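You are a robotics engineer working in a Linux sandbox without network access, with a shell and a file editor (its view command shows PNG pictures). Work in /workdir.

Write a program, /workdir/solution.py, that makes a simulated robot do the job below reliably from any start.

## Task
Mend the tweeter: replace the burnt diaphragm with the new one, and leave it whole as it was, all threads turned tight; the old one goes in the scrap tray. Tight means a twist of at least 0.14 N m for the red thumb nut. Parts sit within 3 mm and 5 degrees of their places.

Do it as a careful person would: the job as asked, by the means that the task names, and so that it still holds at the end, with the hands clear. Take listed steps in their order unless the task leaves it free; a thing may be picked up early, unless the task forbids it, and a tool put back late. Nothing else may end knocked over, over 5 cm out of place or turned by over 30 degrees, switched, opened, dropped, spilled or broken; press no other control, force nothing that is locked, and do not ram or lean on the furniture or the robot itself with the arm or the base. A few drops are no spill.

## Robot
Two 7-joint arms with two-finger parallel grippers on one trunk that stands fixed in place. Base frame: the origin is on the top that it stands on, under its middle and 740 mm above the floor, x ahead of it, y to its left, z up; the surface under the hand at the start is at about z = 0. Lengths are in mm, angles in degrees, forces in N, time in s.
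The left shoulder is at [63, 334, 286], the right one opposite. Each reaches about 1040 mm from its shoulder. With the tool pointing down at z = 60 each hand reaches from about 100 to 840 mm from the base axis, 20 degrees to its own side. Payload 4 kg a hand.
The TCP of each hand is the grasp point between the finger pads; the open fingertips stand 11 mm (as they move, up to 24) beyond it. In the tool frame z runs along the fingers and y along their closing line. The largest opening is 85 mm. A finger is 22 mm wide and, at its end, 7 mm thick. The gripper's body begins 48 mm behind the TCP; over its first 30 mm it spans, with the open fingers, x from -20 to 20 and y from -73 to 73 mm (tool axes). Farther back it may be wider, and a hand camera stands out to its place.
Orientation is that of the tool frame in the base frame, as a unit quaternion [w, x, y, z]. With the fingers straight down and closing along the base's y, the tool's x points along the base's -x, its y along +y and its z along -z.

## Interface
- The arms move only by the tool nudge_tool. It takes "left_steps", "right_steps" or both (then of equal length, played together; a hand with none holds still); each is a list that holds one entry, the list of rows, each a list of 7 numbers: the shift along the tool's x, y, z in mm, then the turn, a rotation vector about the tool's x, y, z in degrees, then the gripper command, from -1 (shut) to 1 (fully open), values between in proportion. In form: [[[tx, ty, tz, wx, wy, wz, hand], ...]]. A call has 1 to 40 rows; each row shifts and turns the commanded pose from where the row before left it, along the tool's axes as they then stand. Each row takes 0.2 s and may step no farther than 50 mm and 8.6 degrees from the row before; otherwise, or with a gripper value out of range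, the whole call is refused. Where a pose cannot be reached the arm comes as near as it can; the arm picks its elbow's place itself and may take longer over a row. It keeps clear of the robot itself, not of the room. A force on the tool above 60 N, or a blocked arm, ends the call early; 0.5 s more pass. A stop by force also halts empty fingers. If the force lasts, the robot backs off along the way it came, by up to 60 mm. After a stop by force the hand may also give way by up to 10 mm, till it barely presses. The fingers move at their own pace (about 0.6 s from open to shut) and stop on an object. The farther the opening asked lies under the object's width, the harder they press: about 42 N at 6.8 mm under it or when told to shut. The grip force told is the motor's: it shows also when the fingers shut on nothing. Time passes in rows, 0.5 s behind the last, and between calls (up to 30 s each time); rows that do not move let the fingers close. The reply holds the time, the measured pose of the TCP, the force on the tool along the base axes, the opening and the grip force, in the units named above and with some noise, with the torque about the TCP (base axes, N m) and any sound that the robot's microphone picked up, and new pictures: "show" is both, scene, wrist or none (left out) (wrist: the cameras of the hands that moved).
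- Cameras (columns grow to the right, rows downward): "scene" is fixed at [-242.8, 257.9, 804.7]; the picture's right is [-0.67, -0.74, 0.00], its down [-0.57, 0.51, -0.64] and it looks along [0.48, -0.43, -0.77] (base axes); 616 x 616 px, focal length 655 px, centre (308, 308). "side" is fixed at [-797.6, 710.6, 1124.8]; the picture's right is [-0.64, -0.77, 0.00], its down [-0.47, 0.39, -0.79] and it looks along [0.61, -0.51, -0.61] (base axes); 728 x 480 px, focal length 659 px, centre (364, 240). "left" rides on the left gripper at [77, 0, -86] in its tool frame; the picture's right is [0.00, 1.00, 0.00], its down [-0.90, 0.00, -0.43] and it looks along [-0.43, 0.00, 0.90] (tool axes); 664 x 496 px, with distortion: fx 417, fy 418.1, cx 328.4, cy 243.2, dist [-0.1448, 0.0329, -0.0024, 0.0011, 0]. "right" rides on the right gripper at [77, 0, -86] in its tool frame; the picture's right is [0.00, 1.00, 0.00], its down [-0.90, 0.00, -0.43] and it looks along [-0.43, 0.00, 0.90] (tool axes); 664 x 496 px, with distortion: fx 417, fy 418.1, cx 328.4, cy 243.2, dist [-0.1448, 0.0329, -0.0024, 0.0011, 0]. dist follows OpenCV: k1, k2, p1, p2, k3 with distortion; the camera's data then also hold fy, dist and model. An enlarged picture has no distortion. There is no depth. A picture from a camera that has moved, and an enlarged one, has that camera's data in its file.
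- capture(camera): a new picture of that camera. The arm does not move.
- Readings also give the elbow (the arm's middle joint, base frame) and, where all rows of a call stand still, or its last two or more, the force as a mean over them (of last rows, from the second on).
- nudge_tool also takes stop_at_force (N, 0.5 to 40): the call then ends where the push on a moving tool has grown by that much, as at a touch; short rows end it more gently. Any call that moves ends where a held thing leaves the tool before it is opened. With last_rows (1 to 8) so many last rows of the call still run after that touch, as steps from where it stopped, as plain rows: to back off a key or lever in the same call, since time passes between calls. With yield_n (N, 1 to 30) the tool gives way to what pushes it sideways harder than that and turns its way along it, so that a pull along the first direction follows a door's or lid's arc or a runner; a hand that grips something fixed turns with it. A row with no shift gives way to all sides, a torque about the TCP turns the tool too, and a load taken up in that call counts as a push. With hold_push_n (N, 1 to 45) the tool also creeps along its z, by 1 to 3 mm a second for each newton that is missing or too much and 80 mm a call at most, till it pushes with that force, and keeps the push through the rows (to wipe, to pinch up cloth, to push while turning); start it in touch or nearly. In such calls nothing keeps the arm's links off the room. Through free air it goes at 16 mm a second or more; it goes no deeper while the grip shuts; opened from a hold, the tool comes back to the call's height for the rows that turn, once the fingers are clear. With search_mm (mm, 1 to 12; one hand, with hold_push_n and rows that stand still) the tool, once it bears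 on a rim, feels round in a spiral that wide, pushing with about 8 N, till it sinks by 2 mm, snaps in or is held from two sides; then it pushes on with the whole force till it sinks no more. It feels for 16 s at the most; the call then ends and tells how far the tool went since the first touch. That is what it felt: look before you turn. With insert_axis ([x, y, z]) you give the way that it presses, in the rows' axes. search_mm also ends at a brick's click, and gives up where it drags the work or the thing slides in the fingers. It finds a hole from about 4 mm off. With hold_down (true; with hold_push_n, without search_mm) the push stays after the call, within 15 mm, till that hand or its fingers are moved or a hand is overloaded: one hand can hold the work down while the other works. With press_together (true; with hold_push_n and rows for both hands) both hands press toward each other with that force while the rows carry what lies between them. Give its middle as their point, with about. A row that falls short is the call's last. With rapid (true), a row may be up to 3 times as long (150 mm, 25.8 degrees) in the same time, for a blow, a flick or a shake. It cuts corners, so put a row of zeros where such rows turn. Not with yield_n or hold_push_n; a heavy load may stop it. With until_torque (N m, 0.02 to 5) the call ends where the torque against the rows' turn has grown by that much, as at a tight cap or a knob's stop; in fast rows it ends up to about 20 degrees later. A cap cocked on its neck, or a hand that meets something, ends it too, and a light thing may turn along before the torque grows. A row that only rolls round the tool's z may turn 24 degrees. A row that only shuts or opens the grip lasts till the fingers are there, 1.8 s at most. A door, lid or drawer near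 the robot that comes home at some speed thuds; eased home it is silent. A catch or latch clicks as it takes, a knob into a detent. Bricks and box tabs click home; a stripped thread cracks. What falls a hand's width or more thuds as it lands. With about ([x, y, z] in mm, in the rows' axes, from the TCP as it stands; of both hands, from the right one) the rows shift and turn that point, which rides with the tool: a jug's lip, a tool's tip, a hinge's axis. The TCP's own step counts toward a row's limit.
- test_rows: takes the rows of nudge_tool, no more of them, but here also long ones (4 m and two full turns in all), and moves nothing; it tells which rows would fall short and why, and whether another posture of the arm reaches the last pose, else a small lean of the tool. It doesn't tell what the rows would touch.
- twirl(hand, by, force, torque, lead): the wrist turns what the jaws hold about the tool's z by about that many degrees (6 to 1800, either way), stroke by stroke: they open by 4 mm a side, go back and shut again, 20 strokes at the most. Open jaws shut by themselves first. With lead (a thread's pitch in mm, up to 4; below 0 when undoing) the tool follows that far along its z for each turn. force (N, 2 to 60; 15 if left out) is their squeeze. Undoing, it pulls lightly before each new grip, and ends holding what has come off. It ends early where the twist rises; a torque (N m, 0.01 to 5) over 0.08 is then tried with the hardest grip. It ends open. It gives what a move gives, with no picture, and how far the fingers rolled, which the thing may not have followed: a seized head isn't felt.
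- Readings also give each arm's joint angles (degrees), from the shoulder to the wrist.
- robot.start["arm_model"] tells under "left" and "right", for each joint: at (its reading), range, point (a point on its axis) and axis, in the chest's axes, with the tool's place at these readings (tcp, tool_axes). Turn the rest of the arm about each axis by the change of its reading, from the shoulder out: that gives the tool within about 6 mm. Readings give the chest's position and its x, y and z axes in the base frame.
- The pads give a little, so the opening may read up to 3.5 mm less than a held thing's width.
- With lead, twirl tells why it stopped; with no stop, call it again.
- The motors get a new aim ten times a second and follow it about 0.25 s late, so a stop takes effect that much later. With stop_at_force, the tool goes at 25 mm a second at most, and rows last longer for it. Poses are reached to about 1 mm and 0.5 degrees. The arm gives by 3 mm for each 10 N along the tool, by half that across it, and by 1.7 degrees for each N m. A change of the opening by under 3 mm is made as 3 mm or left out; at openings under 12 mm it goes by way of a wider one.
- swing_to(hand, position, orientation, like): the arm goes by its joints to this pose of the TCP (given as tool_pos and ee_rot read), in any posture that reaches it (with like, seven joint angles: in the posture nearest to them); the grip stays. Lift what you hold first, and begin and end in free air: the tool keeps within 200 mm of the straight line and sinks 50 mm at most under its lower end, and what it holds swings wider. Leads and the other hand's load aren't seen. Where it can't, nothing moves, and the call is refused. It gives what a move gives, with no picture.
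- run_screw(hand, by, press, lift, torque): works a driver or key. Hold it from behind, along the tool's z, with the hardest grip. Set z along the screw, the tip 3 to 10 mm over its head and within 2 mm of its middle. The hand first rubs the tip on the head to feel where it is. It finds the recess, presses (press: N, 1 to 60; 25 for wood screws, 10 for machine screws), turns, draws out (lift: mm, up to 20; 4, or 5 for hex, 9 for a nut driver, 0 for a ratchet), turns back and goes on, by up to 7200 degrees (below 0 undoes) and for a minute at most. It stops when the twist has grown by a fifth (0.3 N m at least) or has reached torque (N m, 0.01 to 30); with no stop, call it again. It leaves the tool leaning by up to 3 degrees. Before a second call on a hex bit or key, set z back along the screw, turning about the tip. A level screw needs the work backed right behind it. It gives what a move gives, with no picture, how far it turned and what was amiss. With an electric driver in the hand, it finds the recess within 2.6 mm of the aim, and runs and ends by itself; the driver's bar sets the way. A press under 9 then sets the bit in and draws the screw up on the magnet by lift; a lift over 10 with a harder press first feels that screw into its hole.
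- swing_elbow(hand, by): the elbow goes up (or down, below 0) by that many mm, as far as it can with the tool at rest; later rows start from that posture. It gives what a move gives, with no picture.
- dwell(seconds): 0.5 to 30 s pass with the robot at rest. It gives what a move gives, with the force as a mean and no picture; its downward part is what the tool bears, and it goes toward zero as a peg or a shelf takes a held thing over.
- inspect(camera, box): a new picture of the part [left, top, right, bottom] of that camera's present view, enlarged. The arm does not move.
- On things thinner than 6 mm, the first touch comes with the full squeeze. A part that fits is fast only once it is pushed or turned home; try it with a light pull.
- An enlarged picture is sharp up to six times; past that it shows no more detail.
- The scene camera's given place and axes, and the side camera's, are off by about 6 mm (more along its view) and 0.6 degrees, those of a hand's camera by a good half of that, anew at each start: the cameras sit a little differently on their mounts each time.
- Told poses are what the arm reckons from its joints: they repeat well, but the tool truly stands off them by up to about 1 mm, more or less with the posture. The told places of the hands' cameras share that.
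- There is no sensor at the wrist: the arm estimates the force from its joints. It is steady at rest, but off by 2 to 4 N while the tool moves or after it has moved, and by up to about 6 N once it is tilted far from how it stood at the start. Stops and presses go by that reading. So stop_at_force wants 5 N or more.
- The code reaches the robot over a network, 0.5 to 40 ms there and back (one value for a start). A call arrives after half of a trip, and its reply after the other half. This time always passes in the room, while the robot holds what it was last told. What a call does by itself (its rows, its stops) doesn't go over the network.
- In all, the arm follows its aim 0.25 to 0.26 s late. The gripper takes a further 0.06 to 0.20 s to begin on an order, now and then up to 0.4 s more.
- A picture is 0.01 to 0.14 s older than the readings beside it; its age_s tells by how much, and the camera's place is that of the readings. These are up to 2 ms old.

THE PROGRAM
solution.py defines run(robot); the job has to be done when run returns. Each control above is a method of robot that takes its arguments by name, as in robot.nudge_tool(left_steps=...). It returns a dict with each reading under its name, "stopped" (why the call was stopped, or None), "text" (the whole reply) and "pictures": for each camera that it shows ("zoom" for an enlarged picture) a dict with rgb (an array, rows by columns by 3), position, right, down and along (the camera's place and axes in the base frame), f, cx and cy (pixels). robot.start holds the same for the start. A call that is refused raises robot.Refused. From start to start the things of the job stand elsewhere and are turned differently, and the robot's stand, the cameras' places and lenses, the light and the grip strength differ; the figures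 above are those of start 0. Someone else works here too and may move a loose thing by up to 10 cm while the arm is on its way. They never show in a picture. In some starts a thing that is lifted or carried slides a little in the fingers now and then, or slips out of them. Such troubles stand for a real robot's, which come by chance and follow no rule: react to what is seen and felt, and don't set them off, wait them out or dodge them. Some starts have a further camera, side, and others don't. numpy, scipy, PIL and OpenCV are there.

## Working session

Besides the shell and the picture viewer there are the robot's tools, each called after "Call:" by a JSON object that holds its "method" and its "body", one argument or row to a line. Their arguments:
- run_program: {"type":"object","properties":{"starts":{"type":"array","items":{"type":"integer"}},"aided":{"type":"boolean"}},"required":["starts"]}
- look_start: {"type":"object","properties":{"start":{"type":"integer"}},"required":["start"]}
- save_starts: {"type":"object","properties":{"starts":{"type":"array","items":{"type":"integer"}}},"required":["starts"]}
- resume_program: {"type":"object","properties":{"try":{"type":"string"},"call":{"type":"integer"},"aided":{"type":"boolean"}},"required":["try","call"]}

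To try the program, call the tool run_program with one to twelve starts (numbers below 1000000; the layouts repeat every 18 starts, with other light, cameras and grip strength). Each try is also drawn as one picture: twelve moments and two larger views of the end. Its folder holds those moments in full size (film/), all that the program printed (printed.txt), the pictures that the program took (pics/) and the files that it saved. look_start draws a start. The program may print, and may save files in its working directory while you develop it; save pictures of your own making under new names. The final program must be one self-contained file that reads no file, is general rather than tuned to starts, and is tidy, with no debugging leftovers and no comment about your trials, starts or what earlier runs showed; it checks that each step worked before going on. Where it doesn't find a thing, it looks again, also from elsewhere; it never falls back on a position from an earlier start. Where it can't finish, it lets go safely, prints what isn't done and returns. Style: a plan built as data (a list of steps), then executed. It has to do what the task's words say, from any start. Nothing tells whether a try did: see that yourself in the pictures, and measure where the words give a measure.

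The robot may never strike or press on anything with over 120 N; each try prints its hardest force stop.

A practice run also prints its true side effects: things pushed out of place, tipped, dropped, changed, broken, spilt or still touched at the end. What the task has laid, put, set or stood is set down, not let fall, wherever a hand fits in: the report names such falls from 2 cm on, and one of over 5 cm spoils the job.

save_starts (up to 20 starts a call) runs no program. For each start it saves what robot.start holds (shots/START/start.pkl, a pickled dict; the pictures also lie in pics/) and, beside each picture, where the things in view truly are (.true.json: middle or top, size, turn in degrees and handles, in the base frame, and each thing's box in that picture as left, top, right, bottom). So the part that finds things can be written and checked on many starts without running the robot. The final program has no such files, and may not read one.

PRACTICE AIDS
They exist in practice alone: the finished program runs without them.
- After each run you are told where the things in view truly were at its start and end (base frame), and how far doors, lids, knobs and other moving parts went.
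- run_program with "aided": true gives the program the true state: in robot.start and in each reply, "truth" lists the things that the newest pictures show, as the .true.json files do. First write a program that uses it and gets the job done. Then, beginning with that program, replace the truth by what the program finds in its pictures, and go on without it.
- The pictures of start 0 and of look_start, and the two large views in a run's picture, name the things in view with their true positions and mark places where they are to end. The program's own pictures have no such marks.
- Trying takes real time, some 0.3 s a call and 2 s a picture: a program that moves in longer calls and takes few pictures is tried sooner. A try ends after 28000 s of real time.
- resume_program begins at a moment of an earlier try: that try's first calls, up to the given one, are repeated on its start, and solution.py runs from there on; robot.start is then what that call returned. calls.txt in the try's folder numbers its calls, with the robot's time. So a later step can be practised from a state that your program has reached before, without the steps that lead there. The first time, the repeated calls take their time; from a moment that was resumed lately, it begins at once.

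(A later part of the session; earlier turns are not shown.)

```bash
cd /workdir; ls; ls w runs; cat w/base2.py; cat w/kin.py; cat w/mont.py; cat w/lg
```

```text
pics
runs
shots
solution.py
start0
w
runs:
002_start1
003_start1
004_start1
004_start17
004_start3
005_start1
005_start17
006_start0
006_start1
007_start1
008_start1
009_start0
009_start1
009_start17

w:
a.png
base.py
base2.py
kin.py
lg
m0.png
m1.png
m2.png
mont.py
import numpy as np, cv2, pickle, time
from scipy.spatial.transform import Rotation as Rot
def quat2R(q): return Rot.from_quat([q[1],q[2],q[3],q[0]]).as_matrix()
def R2quat(R):
    q=Rot.from_matrix(R).as_quat(); return [float(q[3]),float(q[0]),float(q[1]),float(q[2])]
def az(a,lean=0): return Rot.from_euler('z',a,degrees=True).as_matrix()@np.diag([1.,-1,-1])@Rot.from_euler('y',lean,degrees=True).as_matrix()
def like(h,p,a):
    s=1 if h=='right' else -1
    d=np.array(p[:2])-[60,-330*s]; r=np.hypot(*d); z=p[2]+309.5-285.7; D=np.hypot(r,z)
    q4=180-np.degrees(np.arccos((420.8**2+314.4**2-D*D)/(2*420.8*314.4)))
    q2=90-np.degrees(np.arctan2(z,r)+np.arccos((420.8**2+D*D-314.4**2)/(2*420.8*D)))
    b=np.degrees(np.arctan2(d[1],d[0]))
    return [float(x) for x in [s*b,q2,0,q4,0,180-q2-q4,s*((a-b+180)%360-180)]]
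def project(pic,P):
    d=np.atleast_2d(P)-pic['position']
    x=d@pic['right']/(d@pic['along']); y=d@pic['down']/(d@pic['along'])
    if 'dist' in pic:
        k1,k2,p1,p2,k3=pic['dist']; r2=x*x+y*y; f=1+k1*r2+k2*r2*r2+k3*r2**3
        x,y=x*f+2*p1*x*y+p2*(r2+2*x*x),y*f+p1*(r2+2*y*y)+2*p2*x*y
    return np.stack([pic['cx']+pic['f']*x,pic['cy']+pic.get('fy',pic['f'])*y],-1)
class Arm:
    def __init__(s,robot,h):
        s.r=robot; s.h=h; s.take(robot.start); s.sync(); s.g=s.gap/42.5-1; s.g=min(s.g,1); s.scene=robot.start['pictures'].get('scene')
    def take(s,o,tag=None):
        h=s.h; s.o=o; s.p=np.array(o[h+'_tool_pos']); s.R=quat2R(o[h+'_ee_rot']); s.gap=o[h+'_finger_gap']; s.F=np.array(o[h+'_wrist_force'])
        if o.get('truth'): s.truth=o['truth']
        if tag:
            q=o[h+'_joint angles']
            x=[l[:110] for l in o['text'].split('\n') if not l.startswith(('left_','right_','chest','time','stops so')) and 'allow a turn' not in l]
            print(tag,'->',o[h+'_tool_pos'],'az %.1f'%np.degrees(np.arctan2(s.R[1,0],s.R[0,0])),'F',o[h+'_wrist_force'],'Tz',o[h+'_wrist_torque'][2],'gap',s.gap,o[h+'_grip_force'],'q',round(q[2]),round(q[6]),'t',o['time'],x or '')
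        return o
    def sync(s): s.cp=s.p.copy(); s.cR=s.R.copy()
    def send(s,rows,tag,**k):
        p0=s.cp.copy()
        rows=[[float(x) for x in r] for r in rows]
        o=s.take(s.r.nudge_tool(**{s.h+'_steps':[rows]},**k),tag+(str(k) if k else ''))
        for r in rows:
            s.cp=s.cp+s.cR@r[:3]; s.cR=s.cR@Rot.from_rotvec(r[3:6],degrees=True).as_matrix()
        if o['stopped'] and "row's line" in o['stopped'] and np.linalg.norm(s.cp-p0)>0.1:
            u=(s.cp-p0)/np.linalg.norm(s.cp-p0); s.cp=p0+u*((s.p-p0)@u)
        elif o['stopped'] or 'out of reach' in o['text'] or 'hold_push_n' in k: s.sync()
        return o
    def go(s,p,R=None,step=40,gap=None,**k):
        if gap is not None: s.g=gap/42.5-1
        p=np.array(p,float); R=s.cR if R is None else R
        rv=Rot.from_matrix(s.cR.T@R).as_rotvec()
        n=int(max(1,np.ceil(np.linalg.norm(p-s.cp)/step),np.ceil(np.degrees(np.linalg.norm(rv))/8)))
        rows=[];Rc=s.cR
        for i in range(n):
            rows.append([*(Rc.T@(p-s.cp)/n),*np.degrees(rv/n),s.g]); Rc=Rc@Rot.from_rotvec(rv/n).as_matrix()
        return s.send(rows,'go '+str(np.round(p,1)),**k)
    def up(s,dz,**k): return s.go(s.cp+[0,0,dz],**k)
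    def settle(s,p,n=2):
        for i in range(n):
            e=np.array(p)-s.p
            if np.linalg.norm(e)<0.25: break
            s.go(s.cp+e)
    def jaws(s,gap):
        s.g=gap/42.5-1; return s.send([[0,0,0,0,0,0,s.g]],'jaws %s'%gap)
    def roll(s,deg,dz=0,**k):
        n=int(np.ceil(abs(deg)/23.9)); rows=[[0,0,0,0,0,deg/n,s.g]]*n
        if dz: rows=[[0,0,-dz,0,0,0,s.g]]+rows
        return s.send(rows,'roll %d'%deg,**k)
    def swing(s,p,a):
        o=s.take(s.r.swing_to(hand=s.h,position=[float(x) for x in p],orientation=R2quat(az(a)),like=like(s.h,p,a)),'swing'); s.cp=np.array(p,float); s.cR=az(a)
    def call(s,name,**k): return s.take(getattr(s.r,name)(**k),name+str(k))
    def thing(s,name): return [t for t in s.truth if name in t['name']]
    def tr(s,*names):
        for t in s.truth:
            if any(n in t['name'] for n in names): print('   T',t['name'],t.get('centre'),t.get('size'),t.get('yaw'),t.get('tilt'),t.get('foot_top_z'))
    def snap(s,P=None,half=100):
        o=s.r.capture(camera=s.h); pic=o['pictures'][s.h]
        if o.get('truth'): s.truth=o['truth']
        if P is not None: s.zoom(s.h,pic,P,half)
        return pic
    def zoom(s,cam,pic,P,half):
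        u,v=project(pic,P)[0]; H,W=pic['rgb'].shape[:2]
        return s.r.inspect(camera=cam,box=[int(max(0,u-half)),int(max(0,v-half)),int(min(W,u+half)),int(min(H,v+half))])['pictures']['zoom']
    def scz(s,P,half=55): return s.zoom('scene',s.scene,P,half)
import numpy as np,pickle
from scipy.spatial.transform import Rotation as Rot
np.set_printoptions(precision=2,suppress=True,linewidth=200)
def fk(m,q):
    R=np.eye(3);t=np.zeros(3);P=[];A=[]
    for p,a,q0,qi in zip(m['point'],m['axis'],m['at'],q):
        p=np.array(p);a=np.array(a);a=a/np.linalg.norm(a)
        P.append(R@p+t);A.append(R@a)
        Q=Rot.from_rotvec(a*np.radians(qi-q0)).as_matrix()
        t=t+R@(p-Q@p);R=R@Q
    return R@np.array(m['tcp'])+t,R@np.array(m['tool_axes']).T,np.array(P),np.array(A)
if __name__=='__main__':
    for s in (0,1):
        d=pickle.load(open(f'shots/{s}/start.pkl','rb'))
        for h in('left','right'):
            m=d['arm_model'][h]; print(h,m['at'])
            for q in ([0]*7,[0,30,0,100,0,50,0]):
                p,R,P,A=fk(m,q); print(q,p,R.T.ravel()); print(np.hstack([P,A]))
        if s==1: print(fk(m,[-109.7, -56.5, -67.4, 102.4, -51.9, 101.4, -77.1])[:3])
import sys,cv2,numpy as np,os
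out=sys.argv[1]; cols=int(sys.argv[2]); W=int(sys.argv[3]); fs=sys.argv[4:]
ims=[]
for f in fs:
    im=cv2.imread(f); s=W/im.shape[1]; im=cv2.resize(im,None,fx=s,fy=s,interpolation=cv2.INTER_AREA if s<1 else cv2.INTER_CUBIC)
    cv2.putText(im,os.path.basename(f)[:-4],(4,16),0,0.5,(0,255,255),1); ims.append(im)
H=max(i.shape[0] for i in ims); rows=(len(ims)+cols-1)//cols
M=np.zeros((rows*H,cols*W,3),np.uint8)
for k,i in enumerate(ims): M[k//cols*H:k//cols*H+i.shape[0],k%cols*W:k%cols*W+i.shape[1]]=i[:,:W]
cv2.imwrite(out,M)
#!/bin/bash
sed -e "s/\['stopped in row \([0-9]*\) (.* hand): the force on the tool changed.*/STOP\1/; s/\[22.0, 22.0, 13.0\]//; s/red thumb //; s/\.0,/,/g" "$1" | cut -c1-${2:-190}
```

```bash
cd /workdir; cat solution.py | tail -n 120; nproc; free -g; python3 -c "import cv2, scipy, numpy; print(cv2.__version__, scipy.__version__, numpy.__version__)"; ls shots/0 shots/0/pics; cat shots/0/pics/*scene.true.json | head -c 3000
```

```text
import numpy as np, cv2, pickle, time
from scipy.spatial.transform import Rotation as Rot
def quat2R(q): return Rot.from_quat([q[1],q[2],q[3],q[0]]).as_matrix()
def R2quat(R):
    q=Rot.from_matrix(R).as_quat(); return [float(q[3]),float(q[0]),float(q[1]),float(q[2])]
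def az(a,lean=0): return Rot.from_euler('z',a,degrees=True).as_matrix()@np.diag([1.,-1,-1])@Rot.from_euler('y',lean,degrees=True).as_matrix()
def like(h,p,a):
    s=1 if h=='right' else -1
    d=np.array(p[:2])-[60,-330*s]; r=np.hypot(*d); z=p[2]+309.5-285.7; D=np.hypot(r,z)
    q4=180-np.degrees(np.arccos((420.8**2+314.4**2-D*D)/(2*420.8*314.4)))
    q2=90-np.degrees(np.arctan2(z,r)+np.arccos((420.8**2+D*D-314.4**2)/(2*420.8*D)))
    b=np.degrees(np.arctan2(d[1],d[0]))
    return [float(x) for x in [s*b,q2,0,q4,0,180-q2-q4,s*((a-b+180)%360-180)]]
def project(pic,P):
    d=np.atleast_2d(P)-pic['position']
    x=d@pic['right']/(d@pic['along']); y=d@pic['down']/(d@pic['along'])
    if 'dist' in pic:
        k1,k2,p1,p2,k3=pic['dist']; r2=x*x+y*y; f=1+k1*r2+k2*r2*r2+k3*r2**3
        x,y=x*f+2*p1*x*y+p2*(r2+2*x*x),y*f+p1*(r2+2*y*y)+2*p2*x*y
    return np.stack([pic['cx']+pic['f']*x,pic['cy']+pic.get('fy',pic['f'])*y],-1)
class Arm:
    def __init__(s,robot,h):
        s.r=robot; s.h=h; s.take(robot.start); s.sync(); s.g=s.gap/42.5-1; s.g=min(s.g,1); s.scene=robot.start['pictures'].get('scene')
    def take(s,o,tag=None):
        h=s.h; s.o=o; s.p=np.array(o[h+'_tool_pos']); s.R=quat2R(o[h+'_ee_rot']); s.gap=o[h+'_finger_gap']; s.F=np.array(o[h+'_wrist_force'])
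        if o.get('truth'): s.truth=o['truth']
        if tag:
            q=o[h+'_joint angles']
            x=[l[:110] for l in o['text'].split('\n') if not l.startswith(('left_','right_','chest','time','stops so')) and 'allow a turn' not in l]
            print(tag,'->',o[h+'_tool_pos'],'az %.1f'%np.degrees(np.arctan2(s.R[1,0],s.R[0,0])),'F',o[h+'_wrist_force'],'Tz',o[h+'_wrist_torque'][2],'gap',s.gap,o[h+'_grip_force'],'q',round(q[2]),round(q[6]),'t',o['time'],x or '')
        return o
    def sync(s): s.cp=s.p.copy(); s.cR=s.R.copy()
    def send(s,rows,tag,**k):
        p0=s.cp.copy()
        rows=[[float(x) for x in r] for r in rows]
        o=s.take(s.r.nudge_tool(**{s.h+'_steps':[rows]},**k),tag+(str(k) if k else ''))
        for r in rows:
            s.cp=s.cp+s.cR@r[:3]; s.cR=s.cR@Rot.from_rotvec(r[3:6],degrees=True).as_matrix()
        if o['stopped'] and "row's line" in o['stopped'] and np.linalg.norm(s.cp-p0)>0.1:
            u=(s.cp-p0)/np.linalg.norm(s.cp-p0); s.cp=p0+u*((s.p-p0)@u)
        elif o['stopped'] or 'out of reach' in o['text'] or 'hold_push_n' in k: s.sync()
        return o
    def go(s,p,R=None,step=40,gap=None,**k):
        if gap is not None: s.g=gap/42.5-1
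        p=np.array(p,float); R=s.cR if R is None else R
        rv=Rot.from_matrix(s.cR.T@R).as_rotvec()
        n=int(max(1,np.ceil(np.linalg.norm(p-s.cp)/step),np.ceil(np.degrees(np.linalg.norm(rv))/8)))
        rows=[];Rc=s.cR
        for i in range(n):
            rows.append([*(Rc.T@(p-s.cp)/n),*np.degrees(rv/n),s.g]); Rc=Rc@Rot.from_rotvec(rv/n).as_matrix()
        return s.send(rows,'go '+str(np.round(p,1)),**k)
    def up(s,dz,**k): return s.go(s.cp+[0,0,dz],**k)
    def settle(s,p,n=2):
        for i in range(n):
            e=np.array(p)-s.p
            if np.linalg.norm(e)<0.25: break
            s.go(s.cp+e)
    def jaws(s,gap):
        s.g=gap/42.5-1; return s.send([[0,0,0,0,0,0,s.g]],'jaws %s'%gap)
    def roll(s,deg,dz=0,**k):
        n=int(np.ceil(abs(deg)/23.9)); rows=[[0,0,0,0,0,deg/n,s.g]]*n
        if dz: rows=[[0,0,-dz,0,0,0,s.g]]+rows
        return s.send(rows,'roll %d'%deg,**k)
    def swing(s,p,a):
        o=s.take(s.r.swing_to(hand=s.h,position=[float(x) for x in p],orientation=R2quat(az(a)),like=like(s.h,p,a)),'swing'); s.cp=np.array(p,float); s.cR=az(a)
    def call(s,name,**k): return s.take(getattr(s.r,name)(**k),name+str(k))
    def thing(s,name): return [t for t in s.truth if name in t['name']]
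    def tr(s,*names):
        for t in s.truth:
            if any(n in t['name'] for n in names): print('   T',t['name'],t.get('centre'),t.get('size'),t.get('yaw'),t.get('tilt'),t.get('foot_top_z'))
    def snap(s,P=None,half=100):
        o=s.r.capture(camera=s.h); pic=o['pictures'][s.h]
        if o.get('truth'): s.truth=o['truth']
        if P is not None: s.zoom(s.h,pic,P,half)
        return pic
    def zoom(s,cam,pic,P,half):
        u,v=project(pic,P)[0]; H,W=pic['rgb'].shape[:2]
        return s.r.inspect(camera=cam,box=[int(max(0,u-half)),int(max(0,v-half)),int(min(W,u+half)),int(min(H,v+half))])['pictures']['zoom']
    def scz(s,P,half=55): return s.zoom('scene',s.scene,P,half)
def run(robot):
    a=Arm(robot,'right'); L=Arm(robot,'left')
    m=np.array(a.thing('tweeter magnet')[0]['centre']); yaw=a.thing('tweeter magnet')[0]['yaw']
    ns=[np.array(t['centre']) for t in a.thing('nut')]
    m[:2]=(m[:2]+ns[0][:2]+ns[1][:2])/3
    u=np.array([np.cos(np.radians(yaw)),np.sin(np.radians(yaw)),0])
    n=m+48.7*u
    if m[0]<300: a,L=L,a; L.swing([300,-480,420],-30); a.swing([300,0,300],-54); A=-72
    else: L.swing([330,420,450],60); a.swing([400,-200,260],21); A=21
    def ny():
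        t=min(a.thing('nut'),key=lambda t:np.linalg.norm(np.array(t['centre'][:2])-n[:2])); g=a.thing('magnet')[0]['yaw']
        return (t['yaw']-g+180)%360-180,g-yaw
    def q(tag,o): print('Q',tag,'nut',ny(),'az %.1f'%np.degrees(np.arctan2(a.R[1,0],a.R[0,0])),'Tz',o[a.h+'_wrist_torque'][2],'grip',o[a.h+'_grip_force'],[l[:70] for l in o['text'].split('\n') if l.startswith(('stopped','heard','fingers'))])
    def tz(k=8):
        v=[a.call('dwell',seconds=0.5)[a.h+'_wrist_torque'][2] for i in range(k)]; print('Q tz',np.round(np.mean(v),3),v)
    a.go([n[0],n[1],140],az(A),gap=34); a.go([n[0],n[1],105],step=10,stop_at_force=8)
    tz()
    a.jaws(0); tz()
    for i in range(4): q('undo3',a.roll(-3))
    q('undo',a.roll(-40))
    def slow(deg,rate,**k):
        N=int(abs(deg)/rate); return a.send([[0,0,0,0,0,deg/N,a.g]]*N,'slow',**k)
    for T in (0.08,0.14,0.2,0.26,0.35,0.5):
        q('T%.2f'%T,slow(80 if T<0.1 else 40,2,until_torque=T)); a.sync()
        a.jaws(30); q('open',a.go([n[0],n[1],105],az(A))); a.jaws(0)
    v=[]
    for i in range(12): v.append(slow(4,2)[a.h+'_wrist_torque'][2])
    print('Q slipping',np.mean(v),v,ny()); tz()
    a.jaws(30); a.go([n[0],n[1],105],az(A)); tz(); a.jaws(0)
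    q('undo',a.roll(-90)); a.jaws(30)
    q('twirl .2',a.call('twirl',hand=a.h,by=200,force=20,torque=0.2,lead=1))
    q('twirl .3',a.call('twirl',hand=a.h,by=100,force=20,torque=0.3,lead=1))
    q('twirl .6',a.call('twirl',hand=a.h,by=100,force=20,torque=0.6,lead=1))
    a.sync(); a.g=-0.2; a.up(40)
    print('\n'*3+'.'*3000)
2
               total        used        free      shared  buff/cache   available
Mem:               3           0           3           0           0           3
Swap:              0           0           0
4.12.0 1.16.1 2.3.5
shots/0:
pics
start.pkl

shots/0/pics:
000_left.json
000_left.png
000_left.true.json
000_right.json
000_right.png
000_right.true.json
000_scene.json
000_scene.png
000_scene.true.json
000_side.json
000_side.png
000_side.true.json
{"time_s": 0.0, "things": [{"name": "tweeter magnet", "centre": [172.0, -103.0, 43.0], "size": [122.0, 122.0, 86.0], "yaw": -114.0, "tilt": 0, "foot_top_z": [0.0, 86.0], "box": [264, 319, 350, 407]}, {"name": "new diaphragm", "centre": [213.0, -371.0, 18.0], "size": [50.0, 50.0, 19.0], "yaw": -137.0, "tilt": 0, "foot_top_z": [8.0, 27.0], "box": [397, 249, 428, 277]}, {"name": "tweeter cover", "centre": [172.0, -103.0, 75.0], "size": [119.0, 80.0, 38.0], "yaw": -114.0, "tilt": 0, "foot_top_z": [56.0, 94.0], "box": [265, 320, 348, 375]}, {"name": "red thumb nut", "centre": [153.0, -147.0, 85.0], "size": [22.0, 22.0, 13.0], "yaw": -114.0, "tilt": 0, "foot_top_z": [78.0, 91.0], "box": [332, 322, 349, 338]}, {"name": "red thumb nut", "centre": [192.0, -58.0, 85.0], "size": [22.0, 22.0, 13.0], "yaw": -114.0, "tilt": 0, "foot_top_z": [78.0, 91.0], "box": [264, 339, 280, 356]}, {"name": "scrap tray", "top": [205.0, 139.0, 4.0], "size": [140.0, 110.0], "yaw": -117.0}, {"name": "tweeter leaflet", "centre": [476.0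, -6.0, 133.0], "size": [420.0, 193.0, 265.0], "yaw": -78.0, "tilt": 0, "foot_top_z": [0.0, 265.0], "box": [0, 77, 265, 412]}, {"name": "spares board", "centre": [230.0, -302.0, 4.0], "size": [140.0, 140.0, 8.0], "yaw": -80.0, "tilt": 0, "foot_top_z": [0.0, 8.0], "box": [317, 242, 433, 331]}, {"name": "teal t-shirt", "centre": [381.0, -582.0, 48.0], "corners": [[233.0, -517.0, 11.0], [280.0, -666.0, 6.0], [456.0, -645.0, 65.0], [452.0, -491.0, 7.0]], "top_z": 148.0, "own_corners": [[373.0, -488.0, 7.0], [400.0, -592.0, 6.0], [252.0, -501.0, 16.0], [440.0, -513.0, 5.0]], "lies_open": 0.12, "neck": [349.0, -692.0, 9.0], "box": [363, 88, 473, 220]}]}
```

```bash
cd /workdir; python3 w/mont.py w/m0.png 3 616 shots/{0,1,2,3,4,5}/pics/000_scene.png; python3 w/mont.py w/m1.png 3 616 shots/{6,7,8,9,10,11}/pics/000_scene.png; python3 w/mont.py w/m2.png 3 616 shots/{12,13,14,15,16,17}/pics/000_scene.png; ls runs/006_start0/pics | wc -l; ls runs/006_start1/pics runs/007_start1/pics runs/008_start1/pics runs/002_start1/pics | grep png | tr '\n' ' '
```

```text
46
000_left.png 000_right.png 000_scene.png 000_side.png 001_zoom.png 002_zoom.png 003_zoom.png 004_zoom.png 005_right.png 006_zoom.png 007_right.png 008_zoom.png 009_right.png 013_right.png 014_zoom.png 018_right.png 000_left.png 000_right.png 000_scene.png 000_side.png 008_right.png 070_right.png 071_zoom.png 072_zoom.png 078_right.png 084_right.png 139_right.png 140_zoom.png 141_zoom.png 148_right.png 151_right.png 152_right.png 154_right.png 155_zoom.png 161_right.png 163_right.png 164_zoom.png 165_zoom.png 166_right.png 167_right.png 168_scene.png 170_right.png 171_zoom.png 174_right.png 176_right.png 177_zoom.png 180_right.png 186_right.png 190_right.png 191_zoom.png 192_zoom.png 195_right.png 197_right.png 198_zoom.png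 201_right.png 207_right.png 211_right.png 212_zoom.png 213_zoom.png 215_right.png 216_zoom.png 218_right.png 219_zoom.png 224_right.png 225_zoom.png 228_right.png 230_right.png 234_right.png 235_zoom.png 237_zoom.png 238_scene.png 242_right.png 243_zoom.png 251_right.png 256_right.png 260_right.png 266_right.png 270_right.png 274_right.png 275_zoom.png 280_right.png 281_zoom.png 342_right.png 343_zoom.png 348_right.png 349_zoom.png 
```

View /workdir/w/m0.png

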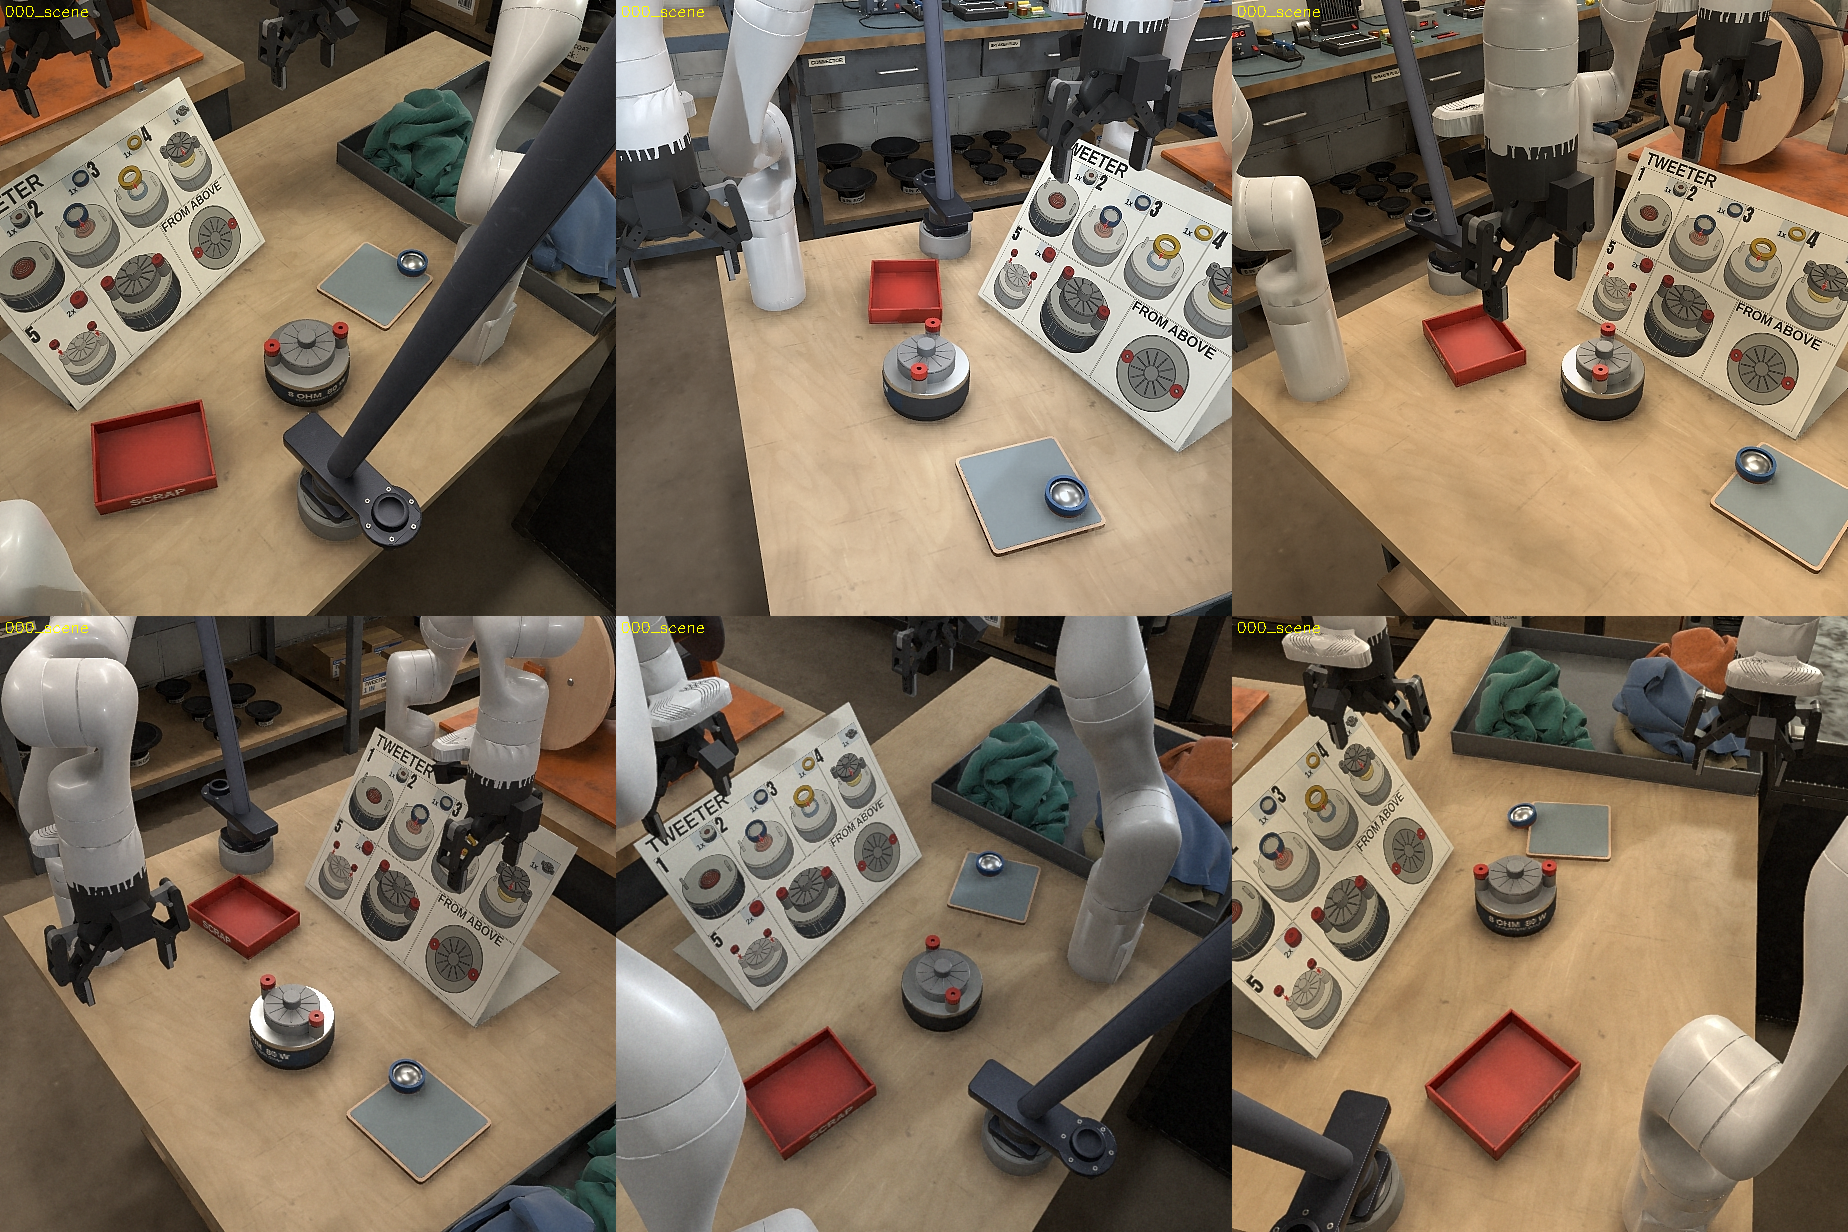

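```bash
cd /workdir; python3 w/mont.py w/m1.png 4 462 shots/{6,7,8,9,10,11,12,13,14,15,16,17}/pics/000_scene.png; python3 w/mont.py w/m2.png 4 464 runs/002_start1/pics/{005,007,009,013}_right.png runs/006_start1/pics/{008,070,078,139}_right.png runs/007_start1/pics/{148,151,152,154,161,163,170,176}_right.png 2>&1 | tail -1; ls runs/006_start1/pics/*.png runs/007_start1/pics/*.png | tr '\n' ' '
```

```text
AttributeError: 'NoneType' object has no attribute 'shape'
runs/006_start1/pics/000_left.png runs/006_start1/pics/000_right.png runs/006_start1/pics/000_scene.png runs/006_start1/pics/000_side.png runs/006_start1/pics/008_right.png runs/006_start1/pics/070_right.png runs/006_start1/pics/071_zoom.png runs/006_start1/pics/072_zoom.png runs/006_start1/pics/078_right.png runs/006_start1/pics/084_right.png runs/006_start1/pics/139_right.png runs/006_start1/pics/140_zoom.png runs/006_start1/pics/141_zoom.png runs/006_start1/pics/148_right.png runs/006_start1/pics/151_right.png runs/006_start1/pics/152_right.png runs/006_start1/pics/154_right.png runs/006_start1/pics/155_zoom.png runs/006_start1/pics/161_right.png runs/006_start1/pics/163_right.png runs/006_start1/pics/164_zoom.png runs/006_start1/pics/165_zoom.png runs/006_start1/pics/166_right.png runs/007_start1/pics/167_right.png runs/007_start1/pics/168_scene.png runs/007_start1/pics/170_right.png runs/007_start1/pics/171_zoom.png runs/007_start1/pics/174_right.png runs/007_start1/pics/176_right.png runs/007_start1/pics/177_zoom.png runs/007_start1/pics/180_right.png runs/007_start1/pics/186_right.png runs/007_start1/pics/190_right.png runs/007_start1/pics/191_zoom.png runs/007_start1/pics/192_zoom.png runs/007_start1/pics/195_right.png runs/007_start1/pics/197_right.png runs/007_start1/pics/198_zoom.png runs/007_start1/pics/201_right.png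 runs/007_start1/pics/207_right.png runs/007_start1/pics/211_right.png runs/007_start1/pics/212_zoom.png runs/007_start1/pics/213_zoom.png runs/007_start1/pics/215_right.png runs/007_start1/pics/216_zoom.png runs/007_start1/pics/218_right.png runs/007_start1/pics/219_zoom.png runs/007_start1/pics/224_right.png runs/007_start1/pics/225_zoom.png runs/007_start1/pics/228_right.png runs/007_start1/pics/230_right.png runs/007_start1/pics/234_right.png runs/007_start1/pics/235_zoom.png 
```

View /workdir/w/m1.png

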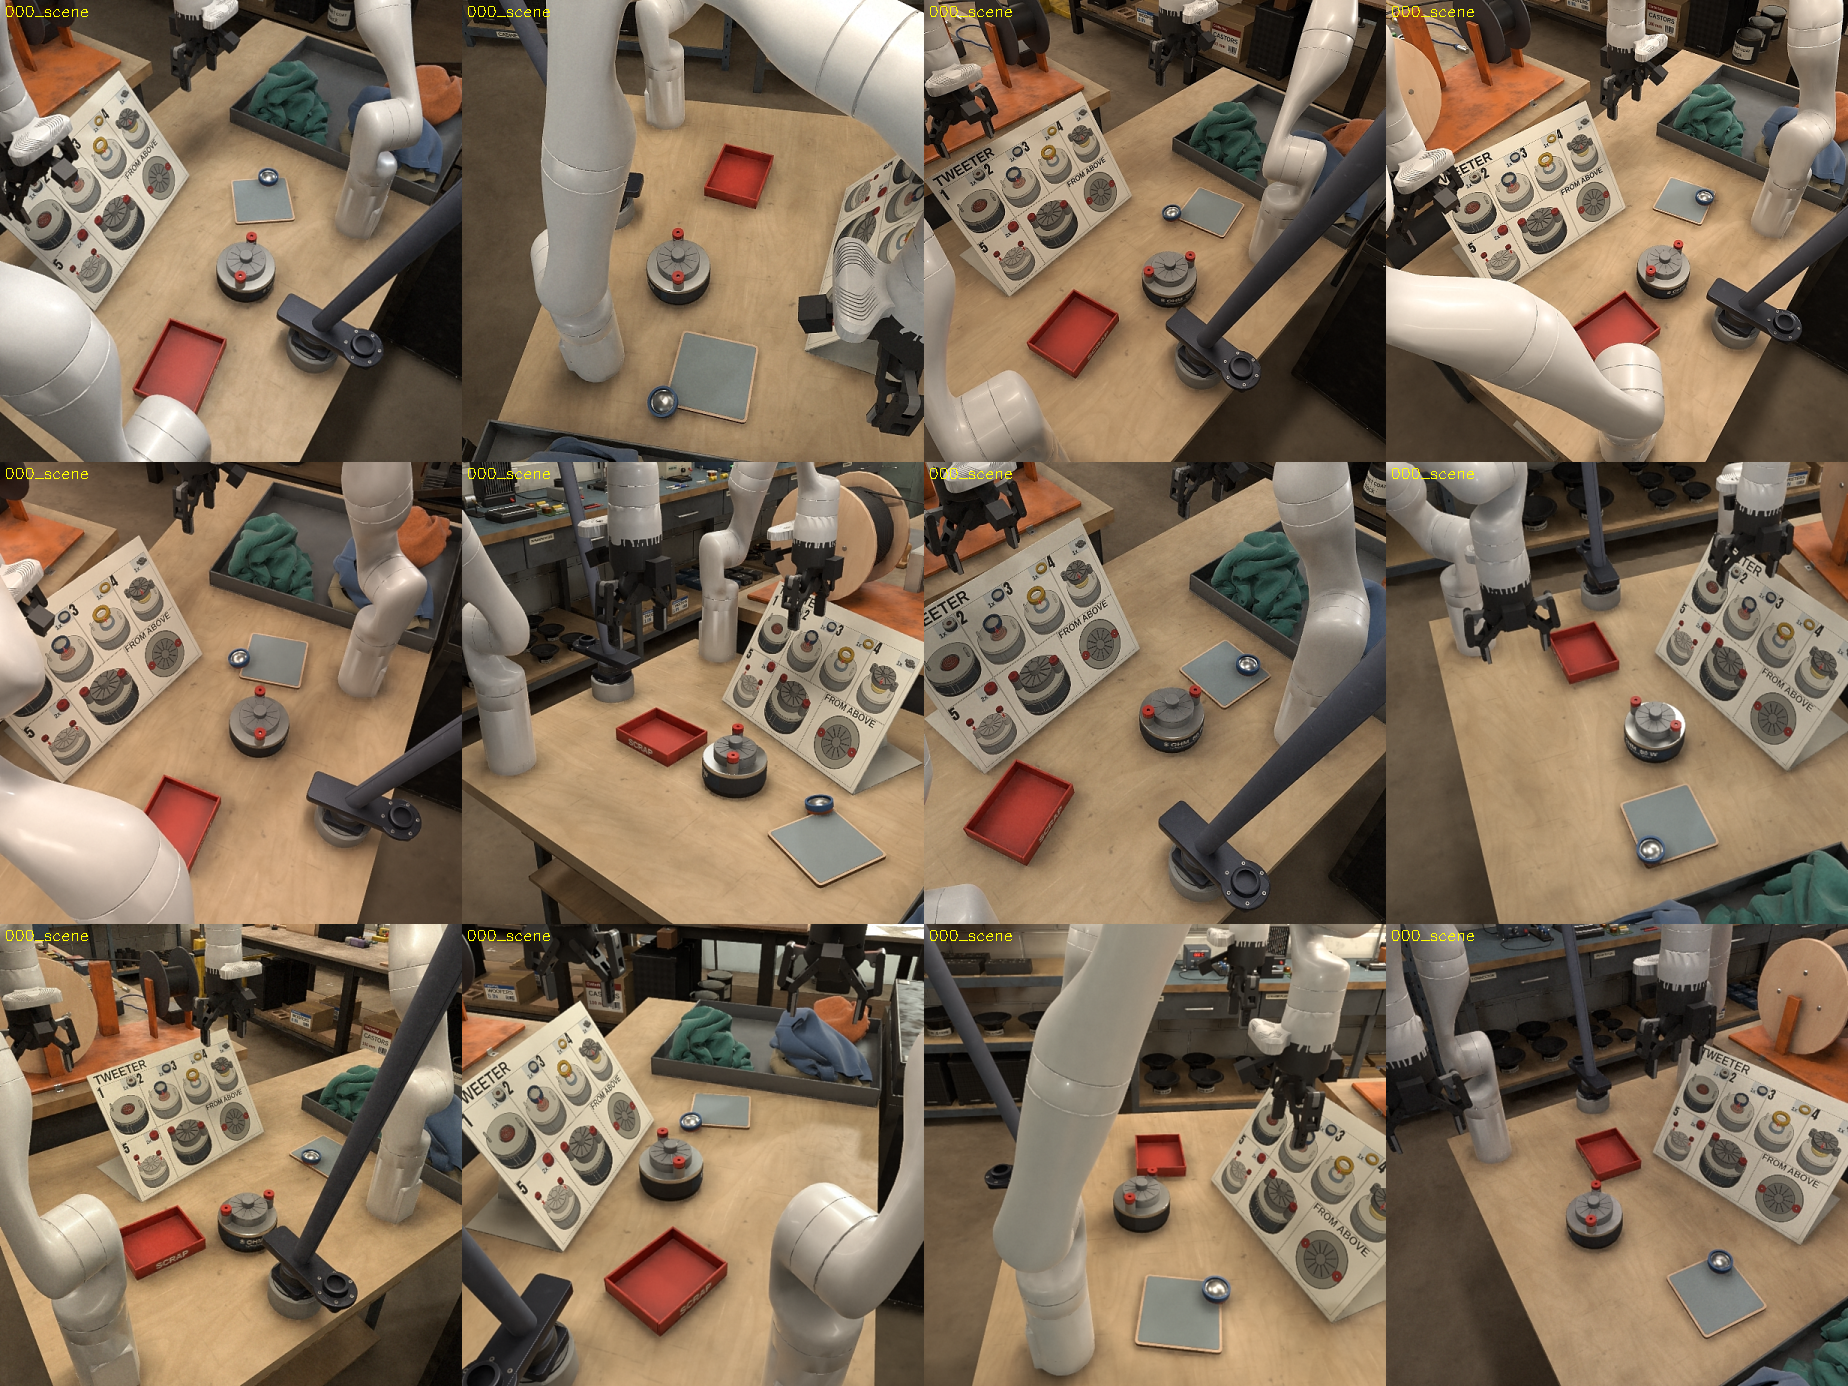

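```bash
cd /workdir; python3 w/mont.py w/m2.png 4 464 runs/002_start1/pics/{005,007,009,013}_right.png runs/006_start1/pics/{008,070,078,139,148,151,152,154,161,163}_right.png runs/007_start1/pics/{170,176}_right.png;  python3 w/mont.py w/m1.png 4 464 runs/007_start1/pics/{180,186,190,195,197,201,207,211,215,218,224,228,230,234}_right.png runs/008_start1/pics/{274,280}_right.png
```

```text
(no output)
```

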